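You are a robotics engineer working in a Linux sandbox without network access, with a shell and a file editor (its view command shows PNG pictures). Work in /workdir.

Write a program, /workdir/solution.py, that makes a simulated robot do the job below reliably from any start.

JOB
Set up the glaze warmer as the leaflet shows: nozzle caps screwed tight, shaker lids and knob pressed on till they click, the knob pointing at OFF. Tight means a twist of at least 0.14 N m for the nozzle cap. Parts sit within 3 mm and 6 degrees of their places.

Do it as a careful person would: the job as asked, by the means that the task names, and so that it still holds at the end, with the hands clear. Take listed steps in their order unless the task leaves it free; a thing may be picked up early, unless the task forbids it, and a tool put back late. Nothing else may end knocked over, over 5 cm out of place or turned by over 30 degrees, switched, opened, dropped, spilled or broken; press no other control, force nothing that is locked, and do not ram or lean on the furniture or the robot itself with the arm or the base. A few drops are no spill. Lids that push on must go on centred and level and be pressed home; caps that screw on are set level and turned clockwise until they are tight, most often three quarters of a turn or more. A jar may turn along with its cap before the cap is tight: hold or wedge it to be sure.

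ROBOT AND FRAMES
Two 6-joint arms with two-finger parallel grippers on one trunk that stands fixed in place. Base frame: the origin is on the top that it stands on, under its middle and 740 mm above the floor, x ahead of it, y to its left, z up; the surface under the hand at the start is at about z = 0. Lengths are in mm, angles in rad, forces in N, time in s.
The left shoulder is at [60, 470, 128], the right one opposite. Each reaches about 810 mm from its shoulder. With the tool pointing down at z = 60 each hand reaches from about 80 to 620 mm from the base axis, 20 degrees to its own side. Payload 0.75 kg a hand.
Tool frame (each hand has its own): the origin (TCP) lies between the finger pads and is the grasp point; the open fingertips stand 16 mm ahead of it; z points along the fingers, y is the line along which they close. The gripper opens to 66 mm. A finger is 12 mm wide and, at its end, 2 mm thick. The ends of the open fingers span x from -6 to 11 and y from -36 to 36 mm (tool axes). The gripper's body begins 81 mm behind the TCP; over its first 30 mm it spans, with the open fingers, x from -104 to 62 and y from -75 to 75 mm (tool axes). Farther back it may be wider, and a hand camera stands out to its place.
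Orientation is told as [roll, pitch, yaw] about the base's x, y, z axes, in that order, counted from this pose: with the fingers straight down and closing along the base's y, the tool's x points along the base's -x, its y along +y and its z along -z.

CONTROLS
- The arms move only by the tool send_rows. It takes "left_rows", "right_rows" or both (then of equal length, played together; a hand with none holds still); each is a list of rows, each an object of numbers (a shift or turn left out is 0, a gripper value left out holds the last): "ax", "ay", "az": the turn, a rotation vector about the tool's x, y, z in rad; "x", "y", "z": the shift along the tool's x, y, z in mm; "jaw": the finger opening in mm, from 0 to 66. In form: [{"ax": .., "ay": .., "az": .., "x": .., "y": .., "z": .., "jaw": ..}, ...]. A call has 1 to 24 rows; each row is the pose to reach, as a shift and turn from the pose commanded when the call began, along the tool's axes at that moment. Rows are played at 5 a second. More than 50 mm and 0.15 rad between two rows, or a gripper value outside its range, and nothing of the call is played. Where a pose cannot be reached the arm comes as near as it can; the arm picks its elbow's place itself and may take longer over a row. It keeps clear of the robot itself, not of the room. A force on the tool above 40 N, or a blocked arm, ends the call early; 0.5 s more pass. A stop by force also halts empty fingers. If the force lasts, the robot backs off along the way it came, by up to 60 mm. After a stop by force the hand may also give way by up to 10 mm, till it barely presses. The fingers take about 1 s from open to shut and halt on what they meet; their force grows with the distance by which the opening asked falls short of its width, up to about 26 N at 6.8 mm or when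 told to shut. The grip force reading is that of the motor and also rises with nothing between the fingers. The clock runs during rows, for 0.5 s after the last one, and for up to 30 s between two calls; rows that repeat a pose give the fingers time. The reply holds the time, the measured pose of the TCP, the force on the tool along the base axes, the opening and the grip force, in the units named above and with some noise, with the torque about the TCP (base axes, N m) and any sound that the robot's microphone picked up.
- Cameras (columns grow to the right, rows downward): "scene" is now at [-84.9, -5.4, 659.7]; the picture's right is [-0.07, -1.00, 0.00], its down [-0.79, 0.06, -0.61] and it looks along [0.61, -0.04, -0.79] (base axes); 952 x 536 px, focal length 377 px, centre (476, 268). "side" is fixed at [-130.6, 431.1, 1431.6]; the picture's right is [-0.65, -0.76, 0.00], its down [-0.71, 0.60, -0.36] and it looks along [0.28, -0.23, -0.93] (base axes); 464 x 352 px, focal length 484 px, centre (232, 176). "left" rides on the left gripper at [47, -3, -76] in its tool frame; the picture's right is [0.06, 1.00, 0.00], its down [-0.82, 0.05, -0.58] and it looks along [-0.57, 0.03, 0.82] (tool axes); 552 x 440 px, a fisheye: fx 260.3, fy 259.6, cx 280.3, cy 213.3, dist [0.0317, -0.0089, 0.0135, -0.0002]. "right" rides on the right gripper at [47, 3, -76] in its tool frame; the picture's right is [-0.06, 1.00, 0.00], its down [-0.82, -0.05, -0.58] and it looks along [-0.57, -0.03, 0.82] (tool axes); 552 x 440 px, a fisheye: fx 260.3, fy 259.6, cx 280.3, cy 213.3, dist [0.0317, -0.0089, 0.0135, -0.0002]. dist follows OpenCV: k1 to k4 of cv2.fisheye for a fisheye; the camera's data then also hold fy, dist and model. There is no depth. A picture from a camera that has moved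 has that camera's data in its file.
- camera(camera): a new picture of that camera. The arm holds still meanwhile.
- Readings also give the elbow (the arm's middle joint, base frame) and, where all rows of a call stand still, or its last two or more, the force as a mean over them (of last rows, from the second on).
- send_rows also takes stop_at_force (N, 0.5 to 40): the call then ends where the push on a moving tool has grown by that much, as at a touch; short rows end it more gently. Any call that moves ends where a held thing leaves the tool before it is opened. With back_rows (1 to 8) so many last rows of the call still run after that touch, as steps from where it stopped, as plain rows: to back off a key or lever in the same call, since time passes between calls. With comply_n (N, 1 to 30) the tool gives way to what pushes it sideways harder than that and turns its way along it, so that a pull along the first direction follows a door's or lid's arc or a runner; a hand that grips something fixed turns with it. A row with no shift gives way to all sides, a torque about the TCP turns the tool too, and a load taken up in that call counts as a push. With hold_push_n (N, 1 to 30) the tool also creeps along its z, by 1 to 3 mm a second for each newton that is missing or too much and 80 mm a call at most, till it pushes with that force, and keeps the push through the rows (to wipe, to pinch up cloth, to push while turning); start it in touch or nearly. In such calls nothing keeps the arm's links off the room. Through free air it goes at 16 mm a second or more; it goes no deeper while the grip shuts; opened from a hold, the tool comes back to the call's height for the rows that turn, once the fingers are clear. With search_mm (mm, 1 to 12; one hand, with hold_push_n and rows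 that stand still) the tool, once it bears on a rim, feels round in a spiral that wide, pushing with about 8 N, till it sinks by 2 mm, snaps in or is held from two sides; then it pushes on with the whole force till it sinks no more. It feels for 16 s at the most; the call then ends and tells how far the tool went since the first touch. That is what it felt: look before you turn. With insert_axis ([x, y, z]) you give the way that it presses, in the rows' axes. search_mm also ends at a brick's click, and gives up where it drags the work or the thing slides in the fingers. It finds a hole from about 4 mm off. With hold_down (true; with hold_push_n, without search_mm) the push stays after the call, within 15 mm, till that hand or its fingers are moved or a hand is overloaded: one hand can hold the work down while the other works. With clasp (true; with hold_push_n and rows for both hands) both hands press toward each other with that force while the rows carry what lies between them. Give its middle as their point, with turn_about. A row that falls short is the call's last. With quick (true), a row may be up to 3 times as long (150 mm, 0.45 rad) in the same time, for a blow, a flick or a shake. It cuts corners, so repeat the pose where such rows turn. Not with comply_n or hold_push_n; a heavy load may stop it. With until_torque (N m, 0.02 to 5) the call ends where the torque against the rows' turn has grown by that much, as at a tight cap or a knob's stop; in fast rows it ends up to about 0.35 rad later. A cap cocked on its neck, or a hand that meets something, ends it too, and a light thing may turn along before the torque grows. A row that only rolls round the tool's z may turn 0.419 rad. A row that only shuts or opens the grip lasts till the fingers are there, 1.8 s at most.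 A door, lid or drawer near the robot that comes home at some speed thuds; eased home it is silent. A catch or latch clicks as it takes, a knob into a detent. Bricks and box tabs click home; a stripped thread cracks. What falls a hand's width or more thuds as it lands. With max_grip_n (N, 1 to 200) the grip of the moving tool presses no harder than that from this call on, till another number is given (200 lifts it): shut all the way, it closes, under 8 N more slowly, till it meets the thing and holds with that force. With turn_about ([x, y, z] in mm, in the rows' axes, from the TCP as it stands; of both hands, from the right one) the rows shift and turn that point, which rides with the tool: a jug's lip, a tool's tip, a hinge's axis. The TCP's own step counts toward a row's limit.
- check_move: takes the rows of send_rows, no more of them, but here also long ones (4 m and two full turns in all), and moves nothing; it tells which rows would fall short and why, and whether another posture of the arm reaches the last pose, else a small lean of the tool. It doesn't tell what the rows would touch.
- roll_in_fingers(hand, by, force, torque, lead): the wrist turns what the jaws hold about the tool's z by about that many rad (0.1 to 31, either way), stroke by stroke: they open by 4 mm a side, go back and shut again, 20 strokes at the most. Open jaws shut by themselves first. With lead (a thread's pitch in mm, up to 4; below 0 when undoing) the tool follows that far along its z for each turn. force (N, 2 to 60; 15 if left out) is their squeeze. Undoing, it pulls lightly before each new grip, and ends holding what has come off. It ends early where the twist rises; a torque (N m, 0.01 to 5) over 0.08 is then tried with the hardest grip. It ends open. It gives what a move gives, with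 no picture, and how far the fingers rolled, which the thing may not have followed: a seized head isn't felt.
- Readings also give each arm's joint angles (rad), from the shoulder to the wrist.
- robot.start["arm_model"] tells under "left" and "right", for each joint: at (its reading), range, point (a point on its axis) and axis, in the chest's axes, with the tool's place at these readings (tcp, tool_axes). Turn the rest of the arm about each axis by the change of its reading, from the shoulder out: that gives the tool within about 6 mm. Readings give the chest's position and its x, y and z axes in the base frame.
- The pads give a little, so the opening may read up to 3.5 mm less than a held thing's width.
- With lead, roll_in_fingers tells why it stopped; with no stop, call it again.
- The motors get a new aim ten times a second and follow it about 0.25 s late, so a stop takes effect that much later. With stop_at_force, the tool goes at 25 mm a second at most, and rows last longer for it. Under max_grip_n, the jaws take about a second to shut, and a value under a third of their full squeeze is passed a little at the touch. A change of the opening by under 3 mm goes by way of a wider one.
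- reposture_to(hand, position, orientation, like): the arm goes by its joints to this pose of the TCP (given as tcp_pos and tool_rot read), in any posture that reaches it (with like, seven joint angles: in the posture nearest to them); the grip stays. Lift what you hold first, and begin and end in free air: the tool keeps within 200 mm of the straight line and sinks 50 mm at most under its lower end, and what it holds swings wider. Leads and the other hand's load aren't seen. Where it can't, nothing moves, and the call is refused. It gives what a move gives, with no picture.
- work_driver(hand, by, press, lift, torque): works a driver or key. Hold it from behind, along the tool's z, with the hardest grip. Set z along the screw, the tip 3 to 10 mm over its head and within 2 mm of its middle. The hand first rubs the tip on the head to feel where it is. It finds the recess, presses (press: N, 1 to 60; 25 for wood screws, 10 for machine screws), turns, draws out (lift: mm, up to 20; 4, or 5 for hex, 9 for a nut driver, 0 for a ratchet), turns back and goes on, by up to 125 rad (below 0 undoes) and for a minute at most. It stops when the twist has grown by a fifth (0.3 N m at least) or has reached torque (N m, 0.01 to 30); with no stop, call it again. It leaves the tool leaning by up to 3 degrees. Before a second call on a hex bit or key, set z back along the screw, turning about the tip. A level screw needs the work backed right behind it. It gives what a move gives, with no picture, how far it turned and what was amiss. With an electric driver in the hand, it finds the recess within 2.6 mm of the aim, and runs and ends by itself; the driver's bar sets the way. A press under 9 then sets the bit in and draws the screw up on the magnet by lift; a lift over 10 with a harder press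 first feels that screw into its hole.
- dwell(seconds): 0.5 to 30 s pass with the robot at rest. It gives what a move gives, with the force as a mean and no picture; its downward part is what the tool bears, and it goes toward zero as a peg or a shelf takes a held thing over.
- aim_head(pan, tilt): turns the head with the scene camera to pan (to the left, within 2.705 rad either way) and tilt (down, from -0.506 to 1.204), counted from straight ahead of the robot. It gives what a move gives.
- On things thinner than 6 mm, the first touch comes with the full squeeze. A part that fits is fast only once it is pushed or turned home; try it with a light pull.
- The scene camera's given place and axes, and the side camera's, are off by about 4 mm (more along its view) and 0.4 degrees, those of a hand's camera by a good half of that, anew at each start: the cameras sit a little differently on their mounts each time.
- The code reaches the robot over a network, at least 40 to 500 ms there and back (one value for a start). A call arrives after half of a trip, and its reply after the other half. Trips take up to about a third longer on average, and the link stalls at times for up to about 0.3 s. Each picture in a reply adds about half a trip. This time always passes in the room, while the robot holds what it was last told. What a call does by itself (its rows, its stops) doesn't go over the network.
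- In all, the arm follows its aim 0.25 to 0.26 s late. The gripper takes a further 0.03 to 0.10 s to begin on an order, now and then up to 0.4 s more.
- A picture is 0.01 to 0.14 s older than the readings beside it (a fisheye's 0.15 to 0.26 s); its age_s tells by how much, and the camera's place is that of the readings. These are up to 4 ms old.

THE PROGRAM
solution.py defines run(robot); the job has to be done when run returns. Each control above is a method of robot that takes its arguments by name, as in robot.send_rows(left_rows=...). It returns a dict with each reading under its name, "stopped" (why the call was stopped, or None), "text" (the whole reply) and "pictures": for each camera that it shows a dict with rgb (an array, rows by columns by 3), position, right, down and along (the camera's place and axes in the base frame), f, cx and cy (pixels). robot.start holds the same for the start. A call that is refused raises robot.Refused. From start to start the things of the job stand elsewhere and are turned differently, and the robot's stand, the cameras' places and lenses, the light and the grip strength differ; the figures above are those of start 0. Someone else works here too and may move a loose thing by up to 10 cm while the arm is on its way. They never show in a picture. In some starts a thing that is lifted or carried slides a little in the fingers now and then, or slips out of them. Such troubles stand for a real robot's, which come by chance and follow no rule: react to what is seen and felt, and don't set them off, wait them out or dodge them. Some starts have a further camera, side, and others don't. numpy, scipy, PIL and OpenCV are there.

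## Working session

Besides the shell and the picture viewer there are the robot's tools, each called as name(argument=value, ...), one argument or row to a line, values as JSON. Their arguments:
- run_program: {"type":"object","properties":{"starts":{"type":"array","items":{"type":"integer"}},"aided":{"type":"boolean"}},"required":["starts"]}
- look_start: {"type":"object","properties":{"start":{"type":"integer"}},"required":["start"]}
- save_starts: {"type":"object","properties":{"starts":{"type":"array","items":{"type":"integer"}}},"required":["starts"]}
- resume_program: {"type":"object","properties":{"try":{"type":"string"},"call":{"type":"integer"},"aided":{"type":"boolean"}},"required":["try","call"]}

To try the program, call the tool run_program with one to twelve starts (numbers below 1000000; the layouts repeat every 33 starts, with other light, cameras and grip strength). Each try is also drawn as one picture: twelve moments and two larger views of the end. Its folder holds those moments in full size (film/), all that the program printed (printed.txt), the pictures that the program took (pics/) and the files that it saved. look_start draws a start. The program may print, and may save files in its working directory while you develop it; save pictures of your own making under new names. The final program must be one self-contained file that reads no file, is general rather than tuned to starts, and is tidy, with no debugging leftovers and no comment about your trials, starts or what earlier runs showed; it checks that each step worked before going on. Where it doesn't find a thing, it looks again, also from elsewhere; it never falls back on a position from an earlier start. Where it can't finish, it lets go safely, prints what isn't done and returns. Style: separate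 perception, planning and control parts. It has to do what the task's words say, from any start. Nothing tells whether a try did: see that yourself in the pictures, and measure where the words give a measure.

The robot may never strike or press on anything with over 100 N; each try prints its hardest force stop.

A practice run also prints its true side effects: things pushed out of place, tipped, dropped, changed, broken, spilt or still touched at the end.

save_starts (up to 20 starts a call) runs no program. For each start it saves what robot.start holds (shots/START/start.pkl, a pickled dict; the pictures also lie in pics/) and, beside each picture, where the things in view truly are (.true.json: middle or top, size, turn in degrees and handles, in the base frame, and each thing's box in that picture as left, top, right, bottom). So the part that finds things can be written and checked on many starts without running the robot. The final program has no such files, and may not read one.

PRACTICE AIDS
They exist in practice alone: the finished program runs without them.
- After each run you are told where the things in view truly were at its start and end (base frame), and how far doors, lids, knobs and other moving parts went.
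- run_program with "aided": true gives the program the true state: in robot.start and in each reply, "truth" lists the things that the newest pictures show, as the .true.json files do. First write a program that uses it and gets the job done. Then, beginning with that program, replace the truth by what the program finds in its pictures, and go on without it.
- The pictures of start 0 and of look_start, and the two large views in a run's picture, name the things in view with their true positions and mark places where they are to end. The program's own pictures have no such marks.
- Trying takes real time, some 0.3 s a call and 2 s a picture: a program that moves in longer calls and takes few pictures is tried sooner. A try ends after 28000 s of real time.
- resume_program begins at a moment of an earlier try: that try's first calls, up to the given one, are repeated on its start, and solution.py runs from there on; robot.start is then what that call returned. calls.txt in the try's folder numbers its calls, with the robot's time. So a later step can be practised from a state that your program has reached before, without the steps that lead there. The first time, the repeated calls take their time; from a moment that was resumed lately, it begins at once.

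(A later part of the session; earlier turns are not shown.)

run_program(
  starts=[19,33,34,37,38,39,41,42,48,57,58,65],
  aided=true,
)

```text
start 19: the program ran to its end; ended at 1233 s after 674 calls; force stops 0; side effects: none; picture: runs/016_start19/film.png
truly, at the start (base frame, mm): water insert middle [519.0, 345.0, 55.0], turned -66.0 degrees; well plate middle [370.0, 265.0, 31.0], turned -90.0 degrees; chocolate glaze bottle middle [271.0, 371.0, 71.0], turned -19.0 degrees; strawberry glaze bottle middle [105.0, 225.0, 21.0], turned -131.0 degrees; pandan glaze bottle middle [179.0, 320.0, 59.0], turned -146.0 degrees; red sugar shaker middle [156.0, -284.0, 20.0], turned -89.0 degrees; yellow sugar shaker middle [267.0, -303.0, 42.0], turned -90.0 degrees; blue sugar shaker middle [185.0, -417.0, 30.0], turned 118.0 degrees; dial thermometer middle [564.0, -424.0, 10.0], turned -180.0 degrees; nozzle cap middle [406.0, -209.0, 33.0], turned 15.0 degrees; nozzle cap middle [439.0, -358.0, 33.0], turned -89.0 degrees; nozzle cap middle [403.0, -458.0, 26.0], turned 123.0 degrees; shaker lid middle [288.0, -197.0, 20.0], turned 96.0 degrees; shaker lid middle [347.0, -303.0, 20.0], turned -90.0 degrees; shaker lid middle [330.0, -394.0, 20.0], turned -124.0 degrees; heat knob middle [541.0, -264.0, 17.0], turned 103.0 degrees
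truly, at the end (base frame, mm): water insert middle [367.0, -21.0, 77.0], turned -90.0 degrees; well plate middle [367.0, -21.0, 97.0], turned -91.0 degrees; chocolate glaze bottle middle [368.0, 54.0, 97.0], turned -91.0 degrees; strawberry glaze bottle middle [367.0, -6.0, 97.0], turned 178.0 degrees; pandan glaze bottle middle [366.0, -66.0, 97.0], turned -93.0 degrees; red sugar shaker middle [271.0, 77.0, 74.0], turned 170.0 degrees; yellow sugar shaker middle [271.0, 18.0, 74.0], turned -15.0 degrees; blue sugar shaker middle [271.0, -42.0, 74.0], turned -147.0 degrees; dial thermometer middle [365.0, -110.0, 87.0], turned 48.0 degrees; nozzle cap middle [368.0, 54.0, 165.0], turned -12.0 degrees; nozzle cap middle [367.0, -6.0, 165.0], turned -59.0 degrees; nozzle cap middle [366.0, -66.0, 165.0], turned -91.0 degrees; shaker lid middle [271.0, 77.0, 104.0], turned 102.0 degrees; shaker lid middle [271.0, 18.0, 104.0], turned -1.0 degrees; shaker lid middle [271.0, -42.0, 104.0], turned -131.0 degrees; heat knob middle [279.0, -112.0, 57.0], turned -90.0 degrees
The glaze warmer is set up.
real 2463 waiting 1997 calls 674 pics 194 clock 1232.7

start 33: the program ran to its end; ended at 1456 s after 709 calls; force stops 0; side effects: none; picture: runs/016_start33/film.png
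truly, at the start (base frame, mm): water insert middle [461.0, 375.0, 55.0], turned -77.0 degrees; well plate middle [320.0, 315.0, 31.0], turned -90.0 degrees; chocolate glaze bottle middle [411.0, 160.0, 71.0], turned 77.0 degrees; strawberry glaze bottle middle [141.0, 230.0, 59.0], turned 71.0 degrees; pandan glaze bottle middle [134.0, 84.0, 59.0], turned -109.0 degrees; red sugar shaker middle [121.0, -190.0, 20.0], turned 90.0 degrees; yellow sugar shaker middle [107.0, -263.0, 20.0], turned 89.0 degrees; blue sugar shaker middle [148.0, -353.0, 30.0], turned -110.0 degrees; dial thermometer middle [464.0, -387.0, 15.0], turned 0.0 degrees; nozzle cap middle [375.0, -175.0, 33.0], turned -90.0 degrees; nozzle cap middle [375.0, -253.0, 33.0], turned -90.0 degrees; nozzle cap middle [384.0, -442.0, 12.0], turned 133.0 degrees; shaker lid middle [297.0, -175.0, 20.0], turned -90.0 degrees; shaker lid middle [310.0, -245.0, 20.0], turned 115.0 degrees; shaker lid middle [258.0, -375.0, 20.0], turned 140.0 degrees; heat knob middle [436.0, -228.0, 23.0], turned 78.0 degrees
truly, at the end (base frame, mm): water insert middle [318.0, 30.0, 77.0], turned -91.0 degrees; well plate middle [318.0, 30.0, 97.0], turned -91.0 degrees; chocolate glaze bottle middle [318.0, 105.0, 97.0], turned -1.0 degrees; strawberry glaze bottle middle [318.0, 45.0, 97.0], turned 89.0 degrees; pandan glaze bottle middle [317.0, -15.0, 97.0], turned -94.0 degrees; red sugar shaker middle [222.0, 129.0, 74.0], turned 62.0 degrees; yellow sugar shaker middle [222.0, 68.0, 74.0], turned -101.0 degrees; blue sugar shaker middle [222.0, 7.0, 74.0], turned -63.0 degrees; dial thermometer middle [315.0, -59.0, 87.0], turned -129.0 degrees; nozzle cap middle [318.0, 105.0, 165.0], turned -143.0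 degrees; nozzle cap middle [318.0, 45.0, 165.0], turned -65.0 degrees; nozzle cap middle [317.0, -15.0, 165.0], turned 153.0 degrees; shaker lid middle [222.0, 129.0, 104.0], turned -107.0 degrees; shaker lid middle [222.0, 68.0, 104.0], turned 119.0 degrees; shaker lid middle [222.0, 7.0, 104.0], turned -150.0 degrees; heat knob middle [230.0, -62.0, 57.0], turned -90.0 degrees
a pose was out of reach
a pose was out of reach
The glaze warmer is set up.
real 2666 waiting 2164 calls 709 pics 195 clock 1455.3

start 34: the program ran to its end; ended at 310 s after 146 calls; force stops 0; side effects: none; picture: runs/016_start34/film.png
truly, at the start (base frame, mm): water insert middle [549.0, 332.0, 53.0], turned 106.0 degrees; well plate middle [370.0, 265.0, 31.0], turned -90.0 degrees; chocolate glaze bottle middle [484.0, 119.0, 71.0], turned 169.0 degrees; strawberry glaze bottle middle [194.0, 425.0, 63.0], turned -99.0 degrees; pandan glaze bottle middle [137.0, 293.0, 21.0], turned -180.0 degrees; red sugar shaker middle [170.0, -251.0, 20.0], turned -90.0 degrees; yellow sugar shaker middle [290.0, -311.0, 42.0], turned 147.0 degrees; blue sugar shaker middle [190.0, -375.0, 30.0], turned -132.0 degrees; dial thermometer middle [463.0, -482.0, 10.0], turned 133.0 degrees; nozzle cap middle [408.0, -201.0, 33.0], turned -59.0 degrees; nozzle cap middle [444.0, -310.0, 33.0], turned 100.0 degrees; nozzle cap middle [401.0, -397.0, 33.0], turned -155.0 degrees; shaker lid middle [347.0, -225.0, 20.0], turned -90.0 degrees; shaker lid middle [361.0, -313.0, 20.0], turned 42.0 degrees; shaker lid middle [323.0, -447.0, 17.0], turned -21.0 degrees; heat knob middle [502.0, -214.0, 23.0], turned -175.0 degrees
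truly, at the end (base frame, mm): water insert middle [367.0, -20.0, 77.0], turned 90.0 degrees; well plate middle [368.0, -19.0, 97.0], turned -90.0 degrees; chocolate glaze bottle middle [367.0, 56.0, 97.0], turned 180.0 degrees; strawberry glaze bottle middle [368.0, -5.0, 97.0], turned 0.0 degrees; pandan glaze bottle middle [137.0, 293.0, 21.0], turned -180.0 degrees; red sugar shaker middle [170.0, -251.0, 20.0], turned -90.0 degrees; yellow sugar shaker middle [290.0, -311.0, 42.0], turned 147.0 degrees; blue sugar shaker middle [190.0, -375.0, 30.0], turned -132.0 degrees; dial thermometer middle [367.0, -108.0, 87.0], turned -103.0 degrees; nozzle cap middle [408.0, -201.0, 33.0], turned -59.0 degrees; nozzle cap middle [444.0, -310.0, 33.0], turned 100.0 degrees; nozzle cap middle [401.0, -397.0, 33.0], turned -155.0 degrees; shaker lid middle [347.0, -225.0, 20.0], turned -90.0 degrees; shaker lid middle [361.0, -313.0, 20.0], turned 42.0 degrees; shaker lid middle [323.0, -447.0, 17.0], turned -21.0 degrees; heat knob middle [502.0, -214.0, 23.0], turned -175.0 degrees

the left arm finds no free way
the left arm finds no free way
the left arm finds no free way
the left arm finds no free way
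the left arm finds no free way
the left arm finds no free way
the left arm finds no free way
the left arm finds no free way
the left arm finds no free way
the left arm finds no free way
the left arm finds no free way
the left arm finds no free way
the left arm finds no free way
the left arm finds no free way
the left arm finds no free way
the left arm finds no free way
the left arm finds no free way
the left arm finds no free way
the left arm finds no free way
the left arm finds no free way
the left arm finds no free way
the left arm finds no free way
the left arm finds no free way
the left arm finds no free way
the left arm finds no free way
the left arm finds no free way
the left arm finds no free way
the left arm finds no free way
the left arm finds no free way
the left arm finds no free way
the left arm finds no free way
the left arm finds no free way
the left arm finds no free way
the left arm finds no free way
the left arm finds no free way
the left arm finds no free way
the left arm finds no free way
the left arm finds no free way
the left arm finds no free way
the left arm finds no free way
the left arm finds no free way
the left arm finds no free way
the left arm finds no free way
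the left arm finds no free way
the left arm finds no free way
the left arm finds no free way
the left arm finds no free way
the left arm finds no free way
the left arm finds no free way
the left arm finds no free way
the left arm finds no free way
the left arm finds no free way
the left arm finds no free way
the left arm finds no free way
the left arm finds no free way
the left arm finds no free way
the left arm finds no free way
the left arm finds no free way
the left arm finds no free way
the left arm finds no free way
the left arm finds no free way
the left arm finds no free way
the left arm finds no free way
the left arm finds no free way
the left arm finds no free way
the left arm finds no free way
the left arm finds no free way
the left arm finds no free way
the left arm finds no free way
the left arm finds no free way
the left arm finds no free way
Not done: thermometer, pandan bottle, cap of the chocolate bottle, cap of the strawberry bottle, cap of the pandan bottle, red shaker, yellow shaker, blue shaker, lid of the red shaker, lid of the yellow shaker, lid of the blue shaker, heat knob
real 1301 waiting 418 calls 146 pics 48 clock 310.0

start 37: the program ran to its end; ended at 1263 s after 688 calls; force stops 0; side effects: none; picture: runs/016_start37/film.png
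truly, at the start (base frame, mm): water insert middle [488.0, 407.0, 54.0], turned 167.0 degrees; well plate middle [320.0, 365.0, 31.0], turned -90.0 degrees; chocolate glaze bottle middle [143.0, 198.0, 59.0], turned 163.0 degrees; strawberry glaze bottle middle [196.0, 537.0, 59.0], turned 8.0 degrees; pandan glaze bottle middle [185.0, 363.0, 71.0], turned 25.0 degrees; red sugar shaker middle [125.0, -132.0, 30.0], turned 168.0 degrees; yellow sugar shaker middle [182.0, -198.0, 42.0], turned -62.0 degrees; blue sugar shaker middle [185.0, -281.0, 42.0], turned -120.0 degrees; dial thermometer middle [434.0, -327.0, 22.0], turned 94.0 degrees; nozzle cap middle [351.0, -100.0, 33.0], turned -56.0 degrees; nozzle cap middle [387.0, -230.0, 33.0], turned -91.0 degrees; nozzle cap middle [319.0, -373.0, 21.0], turned -161.0 degrees; shaker lid middle [275.0, -129.0, 20.0], turned 10.0 degrees; shaker lid middle [297.0, -203.0, 20.0], turned -90.0 degrees; shaker lid middle [297.0, -281.0, 20.0], turned -90.0 degrees; heat knob middle [443.0, -150.0, 23.0], turned -90.0 degrees
truly, at the end (base frame, mm): water insert middle [318.0, 79.0, 77.0], turned 90.0 degrees; well plate middle [318.0, 79.0, 97.0], turned -91.0 degrees; chocolate glaze bottle middle [319.0, 154.0, 97.0], turned 179.0 degrees; strawberry glaze bottle middle [318.0, 94.0, 97.0], turned -91.0 degrees; pandan glaze bottle middle [318.0, 34.0, 97.0], turned -3.0 degrees; red sugar shaker middle [222.0, 178.0, 74.0], turned -173.0 degrees; yellow sugar shaker middle [222.0, 117.0, 74.0], turned -54.0 degrees; blue sugar shaker middle [222.0, 58.0, 74.0], turned -155.0 degrees; dial thermometer middle [317.0, -10.0, 87.0], turned 177.0 degrees; nozzle cap middle [319.0, 154.0, 165.0], turned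 2.0 degrees; nozzle cap middle [318.0, 94.0, 165.0], turned -103.0 degrees; nozzle cap middle [318.0, 34.0, 165.0], turned -159.0 degrees; shaker lid middle [222.0, 178.0, 104.0], turned 7.0 degrees; shaker lid middle [222.0, 117.0, 104.0], turned 97.0 degrees; shaker lid middle [222.0, 58.0, 104.0], turned -180.0 degrees; heat knob middle [230.0, -12.0, 57.0], turned -90.0 degrees
The glaze warmer is set up.
real 2417 waiting 1919 calls 688 pics 184 clock 1262.8

start 38: the program ran to its end; ended at 1471 s after 697 calls; force stops 0; side effects: none; picture: runs/016_start38/film.png
truly, at the start (base frame, mm): water insert middle [529.0, 427.0, 55.0], turned -99.0 degrees; well plate middle [370.0, 365.0, 31.0], turned -90.0 degrees; chocolate glaze bottle middle [243.0, 534.0, 59.0], turned -78.0 degrees; strawberry glaze bottle middle [235.0, 359.0, 71.0], turned -64.0 degrees; pandan glaze bottle middle [191.0, 86.0, 59.0], turned -169.0 degrees; red sugar shaker middle [155.0, -127.0, 20.0], turned 84.0 degrees; yellow sugar shaker middle [267.0, -203.0, 42.0], turned -90.0 degrees; blue sugar shaker middle [208.0, -394.0, 20.0], turned -13.0 degrees; dial thermometer middle [183.0, -237.0, 10.0], turned -93.0 degrees; nozzle cap middle [443.0, -147.0, 33.0], turned -71.0 degrees; nozzle cap middle [453.0, -225.0, 33.0], turned 158.0 degrees; nozzle cap middle [444.0, -298.0, 33.0], turned 10.0 degrees; shaker lid middle [338.0, -119.0, 20.0], turned -30.0 degrees; shaker lid middle [350.0, -190.0, 20.0], turned 8.0 degrees; shaker lid middle [330.0, -345.0, 18.0], turned 81.0 degrees; heat knob middle [481.0, -81.0, 23.0], turned -60.0 degrees
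truly, at the end (base frame, mm): water insert middle [368.0, 79.0, 77.0], turned 89.0 degrees; well plate middle [368.0, 79.0, 97.0], turned -91.0 degrees; chocolate glaze bottle middle [369.0, 154.0, 97.0], turned 178.0 degrees; strawberry glaze bottle middle [368.0, 94.0, 97.0], turned -92.0 degrees; pandan glaze bottle middle [367.0, 34.0, 97.0], turned 177.0 degrees; red sugar shaker middle [271.0, 178.0, 74.0], turned 88.0 degrees; yellow sugar shaker middle [273.0, 117.0, 74.0], turned -31.0 degrees; blue sugar shaker middle [273.0, 57.0, 74.0], turned -129.0 degrees; dial thermometer middle [366.0, -10.0, 87.0], turned 162.0 degrees; nozzle cap middle [369.0, 154.0, 165.0], turned 19.0 degrees; nozzle cap middle [368.0, 94.0, 165.0], turned 51.0 degrees; nozzle cap middle [367.0, 34.0, 165.0], turned 90.0 degrees; shaker lid middle [271.0, 178.0, 104.0], turned 78.0 degrees; shaker lid middle [273.0, 117.0, 104.0], turned 91.0 degrees; shaker lid middle [273.0, 57.0, 104.0], turned -126.0 degrees; heat knob middle [280.0, -12.0, 57.0], turned -91.0 degrees
The glaze warmer is set up.
real 2617 waiting 2108 calls 697 pics 198 clock 1470.6

start 39: the program ran to its end; ended at 1236 s after 671 calls; force stops 0; side effects: none; picture: runs/016_start39/film.png
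truly, at the start (base frame, mm): water insert middle [499.0, 451.0, 55.0], turned -96.0 degrees; well plate middle [370.0, 365.0, 31.0], turned -90.0 degrees; chocolate glaze bottle middle [289.0, 392.0, 71.0], turned -56.0 degrees; strawberry glaze bottle middle [135.0, 336.0, 21.0], turned 91.0 degrees; pandan glaze bottle middle [178.0, 161.0, 59.0], turned -139.0 degrees; red sugar shaker middle [242.0, -131.0, 42.0], turned 20.0 degrees; yellow sugar shaker middle [291.0, -210.0, 42.0], turned 86.0 degrees; blue sugar shaker middle [193.0, -265.0, 30.0], turned 54.0 degrees; dial thermometer middle [551.0, -235.0, 16.0], turned -154.0 degrees; nozzle cap middle [425.0, -125.0, 33.0], turned -90.0 degrees; nozzle cap middle [452.0, -204.0, 33.0], turned 167.0 degrees; nozzle cap middle [441.0, -274.0, 33.0], turned -157.0 degrees; shaker lid middle [351.0, -135.0, 20.0], turned 127.0 degrees; shaker lid middle [347.0, -203.0, 20.0], turned -90.0 degrees; shaker lid middle [319.0, -349.0, 17.0], turned -121.0 degrees; heat knob middle [522.0, -167.0, 23.0], turned -173.0 degrees
truly, at the end (base frame, mm): water insert middle [368.0, 79.0, 77.0], turned 89.0 degrees; well plate middle [368.0, 79.0, 97.0], turned -91.0 degrees; chocolate glaze bottle middle [369.0, 154.0, 97.0], turned -91.0 degrees; strawberry glaze bottle middle [368.0, 94.0, 97.0], turned -1.0 degrees; pandan glaze bottle middle [367.0, 34.0, 97.0], turned 177.0 degrees; red sugar shaker middle [272.0, 178.0, 74.0], turned 47.0 degrees; yellow sugar shaker middle [272.0, 117.0, 74.0], turned 70.0 degrees; blue sugar shaker middle [271.0, 58.0, 74.0], turned 24.0 degrees; dial thermometer middle [366.0, -9.0, 87.0], turned 165.0 degrees; nozzle cap middle [369.0, 154.0, 165.0], turned -7.0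 degrees; nozzle cap middle [368.0, 94.0, 165.0], turned -120.0 degrees; nozzle cap middle [367.0, 34.0, 165.0], turned 34.0 degrees; shaker lid middle [272.0, 178.0, 104.0], turned 152.0 degrees; shaker lid middle [272.0, 117.0, 104.0], turned -137.0 degrees; shaker lid middle [271.0, 58.0, 104.0], turned 44.0 degrees; heat knob middle [280.0, -12.0, 57.0], turned -90.0 degrees
the shaker lid isn't where it was
a pose was out of reach
a pose was out of reach
a pose was out of reach
The glaze warmer is set up.
real 2450 waiting 1894 calls 671 pics 194 clock 1236.3

start 41: the program ran to its end; ended at 1153 s after 632 calls; force stops 0; side effects: none; picture: runs/016_start41/film.png
truly, at the start (base frame, mm): water insert middle [432.0, 357.0, 55.0], turned 93.0 degrees; well plate middle [320.0, 315.0, 31.0], turned -90.0 degrees; chocolate glaze bottle middle [409.0, 205.0, 71.0], turned 74.0 degrees; strawberry glaze bottle middle [142.0, 218.0, 59.0], turned 52.0 degrees; pandan glaze bottle middle [136.0, 324.0, 59.0], turned -160.0 degrees; red sugar shaker middle [149.0, -205.0, 30.0], turned 130.0 degrees; yellow sugar shaker middle [232.0, -262.0, 42.0], turned 174.0 degrees; blue sugar shaker middle [236.0, -335.0, 42.0], turned 164.0 degrees; dial thermometer middle [491.0, -288.0, 10.0], turned 154.0 degrees; nozzle cap middle [366.0, -172.0, 33.0], turned -180.0 degrees; nozzle cap middle [375.0, -253.0, 33.0], turned -90.0 degrees; nozzle cap middle [392.0, -318.0, 33.0], turned 164.0 degrees; shaker lid middle [297.0, -175.0, 20.0], turned -90.0 degrees; shaker lid middle [297.0, -253.0, 20.0], turned -90.0 degrees; shaker lid middle [323.0, -347.0, 20.0], turned 39.0 degrees; heat knob middle [454.0, -105.0, 23.0], turned 96.0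 degrees
truly, at the end (base frame, mm): water insert middle [317.0, 30.0, 77.0], turned 89.0 degrees; well plate middle [317.0, 30.0, 97.0], turned -91.0 degrees; chocolate glaze bottle middle [318.0, 105.0, 97.0], turned -1.0 degrees; strawberry glaze bottle middle [317.0, 45.0, 97.0], turned -1.0 degrees; pandan glaze bottle middle [316.0, -15.0, 97.0], turned -94.0 degrees; red sugar shaker middle [222.0, 128.0, 74.0], turned 93.0 degrees; yellow sugar shaker middle [221.0, 68.0, 74.0], turned -171.0 degrees; blue sugar shaker middle [221.0, 8.0, 74.0], turned -115.0 degrees; dial thermometer middle [315.0, -59.0, 87.0], turned 109.0 degrees; nozzle cap middle [318.0, 105.0, 165.0], turned 107.0 degrees; nozzle cap middle [317.0, 45.0, 165.0], turned -59.0 degrees; nozzle cap middle [316.0, -15.0, 165.0], turned -150.0 degrees; shaker lid middle [222.0, 128.0, 104.0], turned -134.0 degrees; shaker lid middle [221.0, 68.0, 104.0], turned -77.0 degrees; shaker lid middle [221.0, 8.0, 104.0], turned 96.0 degrees; heat knob middle [229.0, -62.0, 57.0], turned -90.0 degrees
a pose was out of reach
The glaze warmer is set up.
real 2244 waiting 1752 calls 632 pics 183 clock 1152.8

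start 42: the program ran to its end; ended at 1234 s after 646 calls; force stops 0; side effects: none; picture: runs/016_start42/film.png
truly, at the start (base frame, mm): water insert middle [215.0, 270.0, 55.0], turned -47.0 degrees; well plate middle [370.0, 265.0, 31.0], turned -90.0 degrees; chocolate glaze bottle middle [181.0, 107.0, 59.0], turned -144.0 degrees; strawberry glaze bottle middle [269.0, 430.0, 59.0], turned 16.0 degrees; pandan glaze bottle middle [569.0, 243.0, 59.0], turned -154.0 degrees; red sugar shaker middle [164.0, -222.0, 20.0], turned 93.0 degrees; yellow sugar shaker middle [156.0, -332.0, 20.0], turned 86.0 degrees; blue sugar shaker middle [199.0, -431.0, 30.0], turned 155.0 degrees; dial thermometer middle [480.0, -198.0, 22.0], turned 163.0 degrees; nozzle cap middle [425.0, -225.0, 33.0], turned -90.0 degrees; nozzle cap middle [441.0, -360.0, 33.0], turned 5.0 degrees; nozzle cap middle [407.0, -418.0, 33.0], turned -162.0 degrees; shaker lid middle [347.0, -225.0, 20.0], turned -90.0 degrees; shaker lid middle [301.0, -321.0, 20.0], turned 3.0 degrees; shaker lid middle [337.0, -399.0, 20.0], turned 90.0 degrees; heat knob middle [493.0, -250.0, 23.0], turned -90.0 degrees
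truly, at the end (base frame, mm): water insert middle [366.0, -20.0, 77.0], turned 90.0 degrees; well plate middle [366.0, -19.0, 97.0], turned -90.0 degrees; chocolate glaze bottle middle [366.0, 55.0, 97.0], turned -91.0 degrees; strawberry glaze bottle middle [366.0, -5.0, 97.0], turned -91.0 degrees; pandan glaze bottle middle [366.0, -64.0, 97.0], turned 177.0 degrees; red sugar shaker middle [272.0, 78.0, 74.0], turned 30.0 degrees; yellow sugar shaker middle [272.0, 18.0, 74.0], turned -126.0 degrees; blue sugar shaker middle [271.0, -42.0, 74.0], turned -115.0 degrees; dial thermometer middle [365.0, -108.0, 87.0], turned -146.0 degrees; nozzle cap middle [366.0, 55.0, 165.0], turned -113.0 degrees; nozzle cap middle [366.0, -5.0, 165.0], turned 45.0 degrees; nozzle cap middle [366.0, -64.0, 165.0], turned 177.0 degrees; shaker lid middle [272.0, 78.0, 104.0], turned -78.0 degrees; shaker lid middle [272.0, 18.0, 104.0], turned 99.0 degrees; shaker lid middle [271.0, -42.0, 104.0], turned 155.0 degrees; heat knob middle [279.0, -112.0, 57.0], turned -90.0 degrees
The glaze warmer is set up.
real 2528 waiting 2044 calls 646 pics 191 clock 1234.2

start 48: the program ran to its end; ended at 1271 s after 612 calls; force stops 0; side effects: none; picture: runs/016_start48/film.png
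truly, at the start (base frame, mm): water insert middle [446.0, 320.0, 54.0], turned 157.0 degrees; well plate middle [270.0, 265.0, 31.0], turned -90.0 degrees; chocolate glaze bottle middle [79.0, 249.0, 59.0], turned -122.0 degrees; strawberry glaze bottle middle [151.0, 353.0, 71.0], turned -28.0 degrees; pandan glaze bottle middle [189.0, 221.0, 71.0], turned -67.0 degrees; red sugar shaker middle [172.0, -237.0, 42.0], turned -5.0 degrees; yellow sugar shaker middle [167.0, -303.0, 42.0], turned -90.0 degrees; blue sugar shaker middle [190.0, -425.0, 42.0], turned -129.0 degrees; dial thermometer middle [433.0, -447.0, 10.0], turned -58.0 degrees; nozzle cap middle [377.0, -185.0, 33.0], turned 175.0 degrees; nozzle cap middle [322.0, -283.0, 33.0], turned 176.0 degrees; nozzle cap middle [352.0, -345.0, 33.0], turned -138.0 degrees; shaker lid middle [275.0, -197.0, 20.0], turned 148.0 degrees; shaker lid middle [247.0, -303.0, 20.0], turned -90.0 degrees; shaker lid middle [279.0, -448.0, 17.0], turned 75.0 degrees; heat knob middle [426.0, -268.0, 23.0], turned -56.0 degrees
truly, at the end (base frame, mm): water insert middle [268.0, -20.0, 77.0], turned 90.0 degrees; well plate middle [268.0, -19.0, 97.0], turned -91.0 degrees; chocolate glaze bottle middle [269.0, 55.0, 97.0], turned -1.0 degrees; strawberry glaze bottle middle [268.0, -5.0, 97.0], turned 89.0 degrees; pandan glaze bottle middle [267.0, -64.0, 97.0], turned 177.0 degrees; red sugar shaker middle [172.0, 78.0, 74.0], turned -6.0 degrees; yellow sugar shaker middle [171.0, 18.0, 74.0], turned -26.0 degrees; blue sugar shaker middle [171.0, -42.0, 74.0], turned -33.0 degrees; dial thermometer middle [268.0, -108.0, 87.0], turned 134.0 degrees; nozzle cap middle [269.0, 55.0, 165.0], turned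 -174.0 degrees; nozzle cap middle [268.0, -5.0, 165.0], turned 109.0 degrees; nozzle cap middle [267.0, -64.0, 165.0], turned -95.0 degrees; shaker lid middle [172.0, 78.0, 104.0], turned 134.0 degrees; shaker lid middle [171.0, 18.0, 104.0], turned -51.0 degrees; shaker lid middle [171.0, -42.0, 104.0], turned -137.0 degrees; heat knob middle [179.0, -112.0, 57.0], turned -91.0 degrees
the nozzle cap isn't where it was
The glaze warmer is set up.
real 2544 waiting 2030 calls 612 pics 179 clock 1270.9

start 57: the program ran to its end; ended at 3054 s after 2027 calls; force stops 0; side effects: none; picture: runs/016_start57/film.png
truly, at the start (base frame, mm): water insert middle [475.0, 265.0, 55.0], turned -90.0 degrees; well plate middle [370.0, 265.0, 31.0], turned -90.0 degrees; chocolate glaze bottle middle [110.0, 175.0, 21.0], turned 114.0 degrees; strawberry glaze bottle middle [184.0, 325.0, 59.0], turned 88.0 degrees; pandan glaze bottle middle [321.0, 501.0, 21.0], turned 6.0 degrees; red sugar shaker middle [284.0, -225.0, 42.0], turned 159.0 degrees; yellow sugar shaker middle [237.0, -300.0, 42.0], turned 64.0 degrees; blue sugar shaker middle [269.0, -434.0, 42.0], turned 170.0 degrees; dial thermometer middle [425.0, -437.0, 17.0], turned 56.0 degrees; nozzle cap middle [406.0, -236.0, 33.0], turned 137.0 degrees; nozzle cap middle [470.0, -306.0, 33.0], turned -90.0 degrees; nozzle cap middle [501.0, -400.0, 33.0], turned -33.0 degrees; shaker lid middle [347.0, -225.0, 20.0], turned -90.0 degrees; shaker lid middle [351.0, -337.0, 20.0], turned 104.0 degrees; shaker lid middle [372.0, -448.0, 17.0], turned -128.0 degrees; heat knob middle [586.0, -282.0, 11.0], turned 171.0 degrees
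truly, at the end (base frame, mm): water insert middle [367.0, -20.0, 77.0], turned -91.0 degrees; well plate middle [367.0, -20.0, 97.0], turned -91.0 degrees; chocolate glaze bottle middle [368.0, 55.0, 97.0], turned -1.0 degrees; strawberry glaze bottle middle [367.0, -5.0, 97.0], turned 179.0 degrees; pandan glaze bottle middle [367.0, -65.0, 97.0], turned 178.0 degrees; red sugar shaker middle [271.0, 79.0, 74.0], turned -129.0 degrees; yellow sugar shaker middle [272.0, 17.0, 74.0], turned 139.0 degrees; blue sugar shaker middle [271.0, -41.0, 74.0], turned -69.0 degrees; dial thermometer middle [366.0, -109.0, 87.0], turned -16.0 degrees; nozzle cap middle [368.0, 55.0, 165.0], turned 119.0 degrees; nozzle cap middle [367.0, -5.0, 165.0], turned -21.0 degrees; nozzle cap middle [367.0, -65.0, 165.0], turned 140.0 degrees; shaker lid middle [113.0, -161.0, 8.0], turned -10.0 degrees; shaker lid middle [351.0, -337.0, 20.0], turned 104.0 degrees; shaker lid middle [372.0, -448.0, 17.0], turned -128.0 degrees; heat knob middle [278.0, -112.0, 57.0], turned -90.0 degrees
the chocolate bottle isn't where it was
the lid of the red shaker doesn't click
the lid of the red shaker doesn't click
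the lid of the red shaker doesn't click
the red shaker isn't seen in its place
the shaker lid doesn't go in
the shaker lid doesn't go in
the shaker lid has slid in the fingers
the shaker lid has slid in the fingers
the lid of the red shaker doesn't click
the yellow shaker isn't seen in its place
the yellow shaker isn't seen in its place
the shaker lid doesn't go in
the shaker lid doesn't go in
the shaker lid doesn't go in
the shaker lid has slid in the fingers
the lid of the yellow shaker doesn't click
the shaker lid has slid in the fingers
the shaker lid doesn't go in
the shaker lid doesn't go in
the shaker lid doesn't go in
the shaker lid doesn't go in
the shaker lid doesn't go in
the shaker lid doesn't go in
the shaker lid doesn't go in
the blue shaker isn't seen in its place
the lid of the blue shaker doesn't click
the shaker lid has slid in the fingers
Not done: lid of the red shaker, lid of the yellow shaker, lid of the blue shaker
real 5998 waiting 5210 calls 2027 pics 552 clock 3054.2

start 58: the program ran to its end; ended at 1379 s after 739 calls; force stops 0; side effects: none; picture: runs/016_start58/film.png
truly, at the start (base frame, mm): water insert middle [475.0, 265.0, 55.0], turned -90.0 degrees; well plate middle [370.0, 265.0, 31.0], turned -90.0 degrees; chocolate glaze bottle middle [121.0, 267.0, 26.0], turned 91.0 degrees; strawberry glaze bottle middle [281.0, 154.0, 71.0], turned -96.0 degrees; pandan glaze bottle middle [461.0, 44.0, 71.0], turned -127.0 degrees; red sugar shaker middle [192.0, -227.0, 30.0], turned -105.0 degrees; yellow sugar shaker middle [168.0, -325.0, 20.0], turned 93.0 degrees; blue sugar shaker middle [257.0, -487.0, 20.0], turned 1.0 degrees; dial thermometer middle [351.0, -223.0, 22.0], turned -66.0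 degrees; nozzle cap middle [427.0, -213.0, 33.0], turned -136.0 degrees; nozzle cap middle [407.0, -283.0, 33.0], turned -57.0 degrees; nozzle cap middle [425.0, -381.0, 33.0], turned -90.0 degrees; shaker lid middle [282.0, -239.0, 20.0], turned 99.0 degrees; shaker lid middle [347.0, -303.0, 20.0], turned -90.0 degrees; shaker lid middle [288.0, -370.0, 20.0], turned 114.0 degrees; heat knob middle [464.0, -142.0, 23.0], turned -46.0 degrees
truly, at the end (base frame, mm): water insert middle [366.0, -19.0, 77.0], turned -91.0 degrees; well plate middle [366.0, -19.0, 97.0], turned -91.0 degrees; chocolate glaze bottle middle [367.0, 56.0, 97.0], turned 179.0 degrees; strawberry glaze bottle middle [366.0, -4.0, 97.0], turned -92.0 degrees; pandan glaze bottle middle [365.0, -64.0, 97.0], turned -94.0 degrees; red sugar shaker middle [272.0, 79.0, 74.0], turned -108.0 degrees; yellow sugar shaker middle [271.0, 19.0, 74.0], turned 48.0 degrees; blue sugar shaker middle [270.0, -41.0, 74.0], turned -68.0 degrees; dial thermometer middle [365.0, -107.0, 87.0], turned -132.0 degrees; nozzle cap middle [367.0, 56.0, 165.0], turned 175.0 degrees; nozzle cap middle [366.0, -4.0, 165.0], turned -14.0 degrees; nozzle cap middle [365.0, -64.0, 165.0], turned -109.0 degrees; shaker lid middle [272.0, 79.0, 104.0], turned 161.0 degrees; shaker lid middle [271.0, 19.0, 104.0], turned -4.0 degrees; shaker lid middle [270.0, -41.0, 104.0], turned -160.0 degrees; heat knob middle [278.0, -111.0, 57.0], turned -90.0 degrees
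stopped in row 9 (left hand): the held thing left the tool; the commanded pose is now the measured one
the chocolate bottle isn't where it was
the chocolate bottle isn't where it was
the chocolate bottle has slid in the fingers
the nozzle cap isn't where it was
the nozzle cap isn't where it was
stopped in row 9 (right hand): the held thing left the tool; the commanded pose is now the measured one
The glaze warmer is set up.
real 2619 waiting 2077 calls 739 pics 218 clock 1379.2

start 65: the program ran to its end; ended at 1456 s after 748 calls; force stops 0; side effects: none; picture: runs/016_start65/film.png
truly, at the start (base frame, mm): water insert middle [496.0, 409.0, 55.0], turned 89.0 degrees; well plate middle [370.0, 315.0, 31.0], turned -90.0 degrees; chocolate glaze bottle middle [237.0, 395.0, 71.0], turned -140.0 degrees; strawberry glaze bottle middle [256.0, 214.0, 71.0], turned 36.0 degrees; pandan glaze bottle middle [464.0, -7.0, 71.0], turned 11.0 degrees; red sugar shaker middle [183.0, -216.0, 30.0], turned 40.0 degrees; yellow sugar shaker middle [267.0, -253.0, 42.0], turned -90.0 degrees; blue sugar shaker middle [187.0, -359.0, 30.0], turned -114.0 degrees; dial thermometer middle [457.0, -76.0, 22.0], turned -26.0 degrees; nozzle cap middle [414.0, -193.0, 33.0], turned -122.0 degrees; nozzle cap middle [425.0, -253.0, 33.0], turned -90.0 degrees; nozzle cap middle [406.0, -414.0, 21.0], turned 8.0 degrees; shaker lid middle [347.0, -175.0, 20.0], turned -90.0 degrees; shaker lid middle [347.0, -253.0, 20.0], turned -90.0 degrees; shaker lid middle [298.0, -412.0, 8.0], turned 100.0 degrees; heat knob middle [489.0, -223.0, 23.0], turned -104.0 degrees
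truly, at the end (base frame, mm): water insert middle [368.0, 29.0, 77.0], turned 89.0 degrees; well plate middle [368.0, 29.0, 97.0], turned -91.0 degrees; chocolate glaze bottle middle [368.0, 104.0, 97.0], turned 179.0 degrees; strawberry glaze bottle middle [368.0, 44.0, 97.0], turned -1.0 degrees; pandan glaze bottle middle [367.0, -16.0, 97.0], turned -4.0 degrees; red sugar shaker middle [273.0, 128.0, 74.0], turned 96.0 degrees; yellow sugar shaker middle [272.0, 67.0, 74.0], turned -81.0 degrees; blue sugar shaker middle [273.0, 8.0, 74.0], turned -36.0 degrees; dial thermometer middle [366.0, -59.0, 87.0], turned -107.0 degrees; nozzle cap middle [368.0, 104.0, 165.0], turned -44.0 degrees; nozzle cap middle [368.0, 44.0, 165.0], turned -109.0 degrees; nozzle cap middle [367.0, -16.0, 165.0], turned 146.0 degrees; shaker lid middle [273.0, 128.0, 104.0], turned -140.0 degrees; shaker lid middle [272.0, 67.0, 104.0], turned -62.0 degrees; shaker lid middle [273.0, 8.0, 104.0], turned 137.0 degrees; heat knob middle [280.0, -62.0, 57.0], turned -90.0 degrees
The glaze warmer is set up.
real 2657 waiting 2185 calls 748 pics 196 clock 1455.5
```

```bash
cd /workdir; grep -n -m1 "no free way" runs/016_start34/notes.txt; n=$(grep -n -m1 "no free way" runs/016_start34/notes.txt | cut -d: -f1); sed -n "$((n-22)),$((n+14))p" runs/016_start34/notes.txt | cut -c1-210
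```

```text
308:146 310 PRINT the left arm finds no free way
138 291   mv l 3 dq [  1.1  -0.5  50.9  -2.6 -51.3   0.6] miss [-0.8 -3.6 -6.1 -1.1  6.8 -0.1] lead [  3.1 -52.8   8.0  -1.2 -13.4   4.5] 00+0-0 touch F23
139 292   mv l 4 dq [  1.5   8.1  49.3   0.7 -53.3  -5.5] miss [ 1.0  0.9 -4.3 -2.4  1.1  1.0] lead [  0.8 -10.1   6.1   5.5  -7.7  -4.3] 0++0-- touch F13
140 292    load 0.78 [-0.1 -0.1 -0.2 -0.5  0.4 -0.8] 0.77 [-0.2 -0.1 -0.4 -0.6  0.7 -0.9]
140 292    look l [ 0.1  0.0 -0.0  0.0 -0.2  0.3] sd [0.1 0.0 0.0 0.1 0.2 0.1] warm0.86 well0.85 choc0.87 
140 292    pic 46 strawberry bottle true [43.0 15.0 97.0] tilt 0 yaw 0.0 est-true [-0.0  0.8  0.4] tilt 0.3
142 297   mv l 5 dq [-17.1 -52.6 -87.9  -1.0 141.8   6.8] miss [ -3.1 -11.8   7.2  -0.1  -4.0  -0.3] lead [  0.1 -43.7 -19.2  -1.9   5.3   4.7] ---0++ free F8
143 297    look l [-0.1  0.0  0.1  0.2  0.2 -0.0] sd [0.0 0.0 0.0 0.2 0.2 0.1] warm0.87 stra0.83 well0.87 choc0.82 
143 297    pic 47 strawberry bottle true [43.0 15.0 97.0] tilt 0 yaw 0.0 est-true [0.2 0.9 0.5] tilt 0.5
143 297  confirm strawberry bottle 0.83 0.82 [ 0.5 -0.0 -0.0  0.7 -0.1 -0.1] [ 1.0 -0.2  0.0  1.1  0.8 -0.3]
143 297 SEATED strawberry bottle
143 297  cant pandan bottle -0.25
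143 297 PLAN pandan bottle left [130.0  80.0   0.0] cost 12.1 lean 30 60 [132.6 285.9  20.9]
143 297  route left gap -3.7 z 191 61 top 191
144 308   mv l 17 dq [ 919.7 -821.3 1613.2 -738.6 -321.0 -306.3] miss [ -0.9 -11.9   0.1   4.8  -3.0  -4.0] lead [  4.2 -15.6   1.0  -7.1  -3.0   0.7] +-+--- free F13
145 308    look l [ 0.7 -0.4 -0.3  2.5 -7.1  3.2] sd [0.1 0.0 0.2 0.4 1.5 0.3] warmnan pand0.89 
145 308    pic 48 pandan bottle true [-188.0  313.0   21.0] tilt 90 yaw -180.0 est-true [-0.4 -0.4 -0.0] tilt 90.1
146 310 TEXT send_rows left hand out of reach, approached as far as the arm can: row 4 (row 4: the arm would meet the robot's body; short by 7.0 mm and 0.0 rad)
146 310 PRINT a pose was out of reach
146 310  cant pandan bottle -0.42
146 310  cant pandan bottle 0.25
146 310  cant pandan bottle 0.25
146 310 PLAN pandan bottle left [130.0 -80.0   0.0] cost 14.5 lean 33 60 [132.6 287.0  21.0]
146 310 PRINT the left arm finds no free way
146 310  cant pandan bottle -0.42
146 310  cant pandan bottle 0.25
146 310  cant pandan bottle 0.25
146 310 PLAN pandan bottle left [130.0  80.0   0.0] cost 16.5 lean 33 60 [132.6 287.0  21.0]
146 310 PRINT the left arm finds no free way
146 310  cant pandan bottle -0.42
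146 310  cant pandan bottle 0.25
146 310  cant pandan bottle 0.25
146 310 PLAN pandan bottle left [130.0 -80.0   0.0] cost 17.9 lean 33 60 [132.6 287.0  21.0]
146 310 PRINT the left arm finds no free way
146 310  cant pandan bottle -0.42
146 310  cant pandan bottle 0.25
146 310  cant pandan bottle 0.25
146 310 PLAN pandan bottle left [130.0 -80.0   0.0] cost 17.9 lean 33 60 [132.6 287.0  21.0]
```

```bash
cd /workdir && n=$(grep -n -m1 "PLAN shaker lid" runs/016_start57/notes.txt | cut -d: -f1); sed -n "$n,\$p" runs/016_start57/notes.txt | grep "PLAN\|PECK\|press\|PRINT\|pic\|TEXT\|SEATED\|confirm\| gap" | head -120 | cut -c1-190
```

```text
595 1082 PLAN shaker lid right final cost 4.2 lean 15 15 [ 351.7 -228.4   20.3]
595 1082  route right gap 25.0 25.0 25.0 z 148 208 201 93 top 216
598 1090    pic 165 shaker lid true [  22.0 -205.0   20.0] tilt 0 yaw -90.0 est-true [ 1.7 -1.1  0.3] tilt 0.2
600 1092    pic 166 shaker lid true [  22.0 -205.0   20.0] tilt 0 yaw -90.0 est-true [ 2.2 -2.5  0.3] tilt 0.3
601 1095  gap 41.8 43.0 0.0
601 1095  route right gap -0.1 25.0 25.0 z 30 221 230 146 top 248
604 1102    pic 167 shaker lid true [-54.0  99.0 135.0] tilt 0 yaw -63.0 est-true [ 1.0 -1.5  0.9] tilt 0.6
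606 1105    pic 168 shaker lid true [-53.0  99.0 114.0] tilt 0 yaw -62.0 est-true [ 0.4 -1.6  3.3] tilt 0.2
614 1116    pic 169 shaker lid true [-51.0 106.0 108.0] tilt 19 yaw -62.0 est-true [ 0.5 -1.7 -2.2] tilt 7.2
614 1116  PECK lid of the red shaker 0 -8.8 -3.4
615 1118  press 10 False 0.8 [6.5, 16.8, 18.6]
616 1119  press 16 False -2.7 [5.2, 14.1, 20.2]
617 1120  press 22 False -13.7 [3.4, 10.2, 18.9]
618 1121  press 28 False -14.1 [5.7, 19.9, 28.1]
618 1121 PRINT in mount <run_path>.Setback: the lid of the red shaker doesn't click
618 1121 PRINT the lid of the red shaker doesn't click
619 1121    pic 170 shaker lid true [-53.0 102.0 108.0] tilt 18 yaw -62.0 est-true [ -0.9  -6.3 -42.0] tilt 14.2
619 1121 PLAN shaker lid right [130.0   0.0   0.0] cost 0.1 lean 14 3 [274.8  74.1  66.0]
619 1121  route right gap -8.9 21.1 20.0 z 100 173 170 62 top 173
621 1134    pic 171 shaker lid true [-199.0   38.0   69.0] tilt 29 yaw -47.0 est-true [  2.9 -11.8 -70.3] tilt 24.0
627 1143    pic 172 shaker lid true [-184.0  121.0    8.0] tilt 180 yaw 52.0 est-true [ 0.7  2.8 -0.0] tilt 0.0
627 1143 PLAN shaker lid left final cost 2.1 lean 0 0 [145.4 102.0   8.0]
627 1143  route right gap 25.0 z 118 369 top 369
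628 1149  route left gap 25.0 z 371 86 top 371
630 1154    pic 173 shaker lid true [-184.0  121.0    8.0] tilt 180 yaw 52.0 est-true [ 1.5 -1.6 -0.0] tilt 0.0
632 1156    pic 174 shaker lid true [-184.0  121.0    8.0] tilt 180 yaw 52.0 est-true [ 1.2 -2.9  0.2] tilt 0.1
635 1161  gap 42.0 43.0 0.0
635 1161  route left gap -0.5 25.0 25.0 z 20 130 175 151 top 175
637 1166    pic 175 shaker lid true [-55.0 102.0 134.0] tilt 177 yaw 79.0 est-true [ 3.6 -6.2 -6.0] tilt 1.9
639 1168    pic 176 shaker lid true [-56.0 104.0 124.0] tilt 179 yaw 78.0 est-true [ 4.0 -6.1 -6.0] tilt 0.5
644 1175    pic 177 shaker lid true [-57.0 104.0 112.0] tilt 179 yaw 78.0 est-true [ 3.1 -7.0 -6.4] tilt 0.1
644 1175  PECK lid of the red shaker 0 -7.0 -7.0
645 1176  press 10 False -10.8 [2.4, -2.2, 5.0]
646 1177  press 16 False -18.1 [0.2, -3.0, 4.7]
647 1178  press 22 False -25.1 [0.3, -3.2, 4.4]
648 1179  press 28 False -31.1 [1.2, -2.9, 4.4]
648 1179 PRINT in mount <run_path>.Setback: the lid of the red shaker doesn't click
648 1179 PRINT the lid of the red shaker doesn't click
649 1179    pic 178 shaker lid true [-56.0 115.0  80.0] tilt 176 yaw 77.0 est-true [ 1.0 -3.3  3.4] tilt 3.5
649 1179 PLAN shaker lid left final cost 0.5 lean 6 3 [273.8  90.0  83.4]
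649 1179  route left gap -14.2 -6.5 25.0 z 94 118 173 149 top 173
651 1188    pic 179 shaker lid true [-53.0 100.0 134.0] tilt 179 yaw 74.0 est-true [ 1.0 -2.0  3.6] tilt 0.4
653 1190    pic 180 shaker lid true [-55.0 103.0 115.0] tilt 180 yaw 74.0 est-true [ 1.0 -2.5  3.4] tilt 0.2
658 1197    pic 181 shaker lid true [-55.0 102.0 102.0] tilt 180 yaw 74.0 est-true [ 0.7 -2.9  3.3] tilt 0.3
658 1197  PECK lid of the red shaker 0 -7.4 -7.2
659 1198  press 10 False -11.4 [0.0, 0.7, 2.5]
660 1199  press 16 False -17.2 [2.1, -3.9, 6.0]
661 1200  press 22 False -24.5 [-1.7, 2.2, 2.4]
662 1201  press 28 False -29.6 [1.6, -3.0, 5.3]
662 1201 PRINT in mount <run_path>.Setback: the lid of the red shaker doesn't click
662 1201 PRINT the lid of the red shaker doesn't click
663 1201    pic 182 shaker lid true [-54.0 112.0  71.0] tilt 175 yaw 73.0 est-true [ 0.4 -3.5  3.5] tilt 4.6
663 1201  route left gap -12.1 -8.7 20.1 z 85 109 82 58 top 373
666 1216    pic 183 shaker lid true [-219.0 -137.0   31.0] tilt 146 yaw 48.0 est-true [-3.5  3.8  6.0] tilt 34.3
672 1222    pic 184 shaker lid true [-214.0 -147.0    8.0] tilt 180 yaw 51.0 est-true [-2.8  0.5  5.8] tilt 1.0
672 1222 PLAN shaker lid right final cost 2.0 lean 14 15 [ 112.1 -168.3   13.8]
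672 1222  route left gap 25.0 25.0 z 81 129 369 top 369
674 1230  route right gap 25.0 z 371 86 top 371
676 1235    pic 185 shaker lid true [-214.0 -147.0    8.0] tilt 180 yaw 51.0 est-true [-0.5 -2.0  4.8] tilt 3.4
678 1237    pic 186 shaker lid true [-214.0 -147.0    8.0] tilt 180 yaw 51.0 est-true [-1.1 -2.7  5.2] tilt 4.9
680 1240  gap 41.8 43.0 0.0
680 1240  route right gap 2.6 25.0 25.0 z 20 44 172 148 top 172
682 1246    pic 187 shaker lid true [-55.0  99.0 131.0] tilt 176 yaw 95.0 est-true [ 0.1 -2.3  3.3] tilt 3.7
682 1246 PRINT in mount <run_path>.Setback: the red shaker isn't seen in its place
682 1246 PRINT the red shaker isn't seen in its place
683 1246    pic 188 shaker lid true [-55.0  99.0 131.0] tilt 176 yaw 95.0 est-true [ 0.0 -2.4  3.6] tilt 3.7
683 1246  route right gap 20.9 17.9 17.7 z 144 168 67 43 top 373
686 1262    pic 189 shaker lid true [-221.0  -52.0   36.0] tilt 146 yaw 99.0 est-true [1.3 0.2 9.2] tilt 34.1
693 1270    pic 190 shaker lid true [-219.0  -54.0    8.0] tilt 180 yaw 96.0 est-true [-0.8 -1.1  0.1] tilt 0.0
693 1270  route right gap 23.7 z 70 369 top 369
694 1275  route left gap 25.0 z 371 186 top 371
696 1279    pic 191 red shaker true [-54.0  39.0  74.0] tilt 0 yaw 133.0 est-true [ 0.8 59.2  0.0] tilt 0.0
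696 1279  confirm red shaker 0.29 0.37 [0.0 0.0 0.0 0.0 0.0 0.0] [ 8.6  8.4 -0.0 -3.4  4.2 -2.0]
696 1279 NOT SEATED red shaker
696 1279 PLAN red shaker left final cost 0.0 lean 0 0 [134.7  -3.1  30.0]
696 1279  route left gap 25.0 z 183 115 top 183
698 1284    pic 192 red shaker true [-195.0   21.0   30.0] tilt 0 yaw -162.0 est-true [ 0.2 -1.3  0.2] tilt 0.0
700 1286    pic 193 red shaker true [-195.0   21.0   30.0] tilt 0 yaw -162.0 est-true [ 0.5 -1.3  0.2] tilt 0.1
702 1290  gap 38.3 40.0 0.0
702 1290  route left gap -0.3 25.0 20.6 z 52 183 190 130 top 190
704 1300    pic 194 red shaker true [-55.0 101.0 109.0] tilt 0 yaw -120.0 est-true [ 1.1 -1.9  1.1] tilt 0.6
706 1302    pic 195 red shaker true [-54.0 100.0  88.0] tilt 1 yaw -120.0 est-true [ 0.5 -1.7  0.6] tilt 0.1
714 1312    pic 196 red shaker true [-54.0 100.0  74.0] tilt 0 yaw -124.0 est-true [ 0.6 -1.8  0.7] tilt 1.4
714 1312  PECK red shaker 0 -10.8 -9.8
716 1314    pic 197 red shaker true [-54.0 100.0  74.0] tilt 2 yaw -124.0 est-true [ 0.8 -2.2  1.2] tilt 0.1
719 1318    pic 198 red shaker true [-53.0 100.0  74.0] tilt 0 yaw -123.0 est-true [ 0.4 -2.4  0.5] tilt 0.0
719 1318  confirm red shaker 0.87 0.89 [ 0.0  0.0 -0.9  0.6 -0.6  0.5] [ 1.1  2.4  0.0 -2.0  0.7  1.8]
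719 1318 SEATED red shaker
719 1318 PLAN shaker lid left final cost 2.2 lean 0 0 [109.6 -77.9   8.3]
719 1318  route left gap 25.0 25.0 z 154 137 90 top 155
721 1323    pic 199 shaker lid true [-219.0  -54.0    8.0] tilt 180 yaw 96.0 est-true [ 0.9 -2.2  0.3] tilt 0.1
723 1325    pic 200 shaker lid true [-219.0  -54.0    8.0] tilt 180 yaw 96.0 est-true [-1.5 -3.2  0.3] tilt 0.2
725 1328  gap 41.8 43.0 0.0
725 1328  route left gap 0.2 25.0 25.0 z 22 95 176 152 top 176
727 1334    pic 201 shaker lid true [-54.0 102.0 137.0] tilt 180 yaw 123.0 est-true [ 1.8 -2.2  0.2] tilt 1.7
729 1336    pic 202 shaker lid true [-55.0 102.0 117.0] tilt 178 yaw 123.0 est-true [ 1.5 -2.6  0.2] tilt 0.7
732 1340    pic 203 shaker lid true [-54.0  98.0 112.0] tilt 180 yaw 123.0 est-true [ 2.0 -2.2 -0.9] tilt 1.1
732 1340  PECK lid of the red shaker 0 -1.6 -0.7
735 1343    pic 204 shaker lid true [-56.0 101.0 118.0] tilt 179 yaw 124.0 est-true [ 2.2 -2.5  0.2] tilt 0.4
740 1349    pic 205 shaker lid true [-57.0 100.0 112.0] tilt 179 yaw 124.0 est-true [ 1.6 -2.2 -0.6] tilt 0.9
740 1349  PECK lid of the red shaker 1 -0.8 -0.2
743 1353    pic 206 shaker lid true [-56.0 104.0 118.0] tilt 179 yaw 123.0 est-true [ 1.7 -3.2 -0.1] tilt 0.3
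749 1360    pic 207 shaker lid true [-56.0 103.0 112.0] tilt 180 yaw 122.0 est-true [ 0.8 -2.7  3.0] tilt 0.2
749 1360  PECK lid of the red shaker 2 3.4 3.6
752 1364    pic 208 shaker lid true [-55.0 102.0 113.0] tilt 180 yaw 122.0 est-true [ 0.5 -2.6  4.5] tilt 0.2
757 1370    pic 209 shaker lid true [-54.0 100.0 112.0] tilt 180 yaw 122.0 est-true [ 1.4 -2.0  2.9] tilt 0.5
757 1370  PECK lid of the red shaker 3 3.3 3.6
760 1373    pic 210 shaker lid true [-56.0 103.0 113.0] tilt 180 yaw 124.0 est-true [ 0.6 -2.7  4.8] tilt 0.6
766 1380    pic 211 shaker lid true [-56.0 102.0 112.0] tilt 180 yaw 124.0 est-true [ 1.1 -2.7  3.5] tilt 0.6
766 1380  PECK lid of the red shaker 4 3.9 4.3
769 1383    pic 212 shaker lid true [-55.0 103.0 114.0] tilt 179 yaw 123.0 est-true [ 1.8 -1.8  3.6] tilt 0.5
776 1392    pic 213 shaker lid true [-55.0 101.0 112.0] tilt 180 yaw 123.0 est-true [ 1.2 -2.3  2.9] tilt 0.3
776 1392  PECK lid of the red shaker 5 3.4 3.7
779 1395    pic 214 shaker lid true [-56.0 100.0 116.0] tilt 179 yaw 122.0 est-true [ 1.6 -1.5  3.7] tilt 0.3
782 1399    pic 215 shaker lid true [-55.0  99.0 112.0] tilt 179 yaw 123.0 est-true [ 0.6 -1.8  2.9] tilt 0.5
782 1399  PECK lid of the red shaker 6 3.3 3.7
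785 1402    pic 216 shaker lid true [-56.0 103.0 112.0] tilt 179 yaw 124.0 est-true [ 0.8 -1.8  4.0] tilt 0.4
787 1404    pic 217 shaker lid true [-55.0 100.0 112.0] tilt 179 yaw 124.0 est-true [ 0.8 -1.2  2.9] tilt 0.3
787 1404  PECK lid of the red shaker 7 3.4 3.6
788 1406 PRINT in mount <run_path>.Setback: the shaker lid doesn't go in
```

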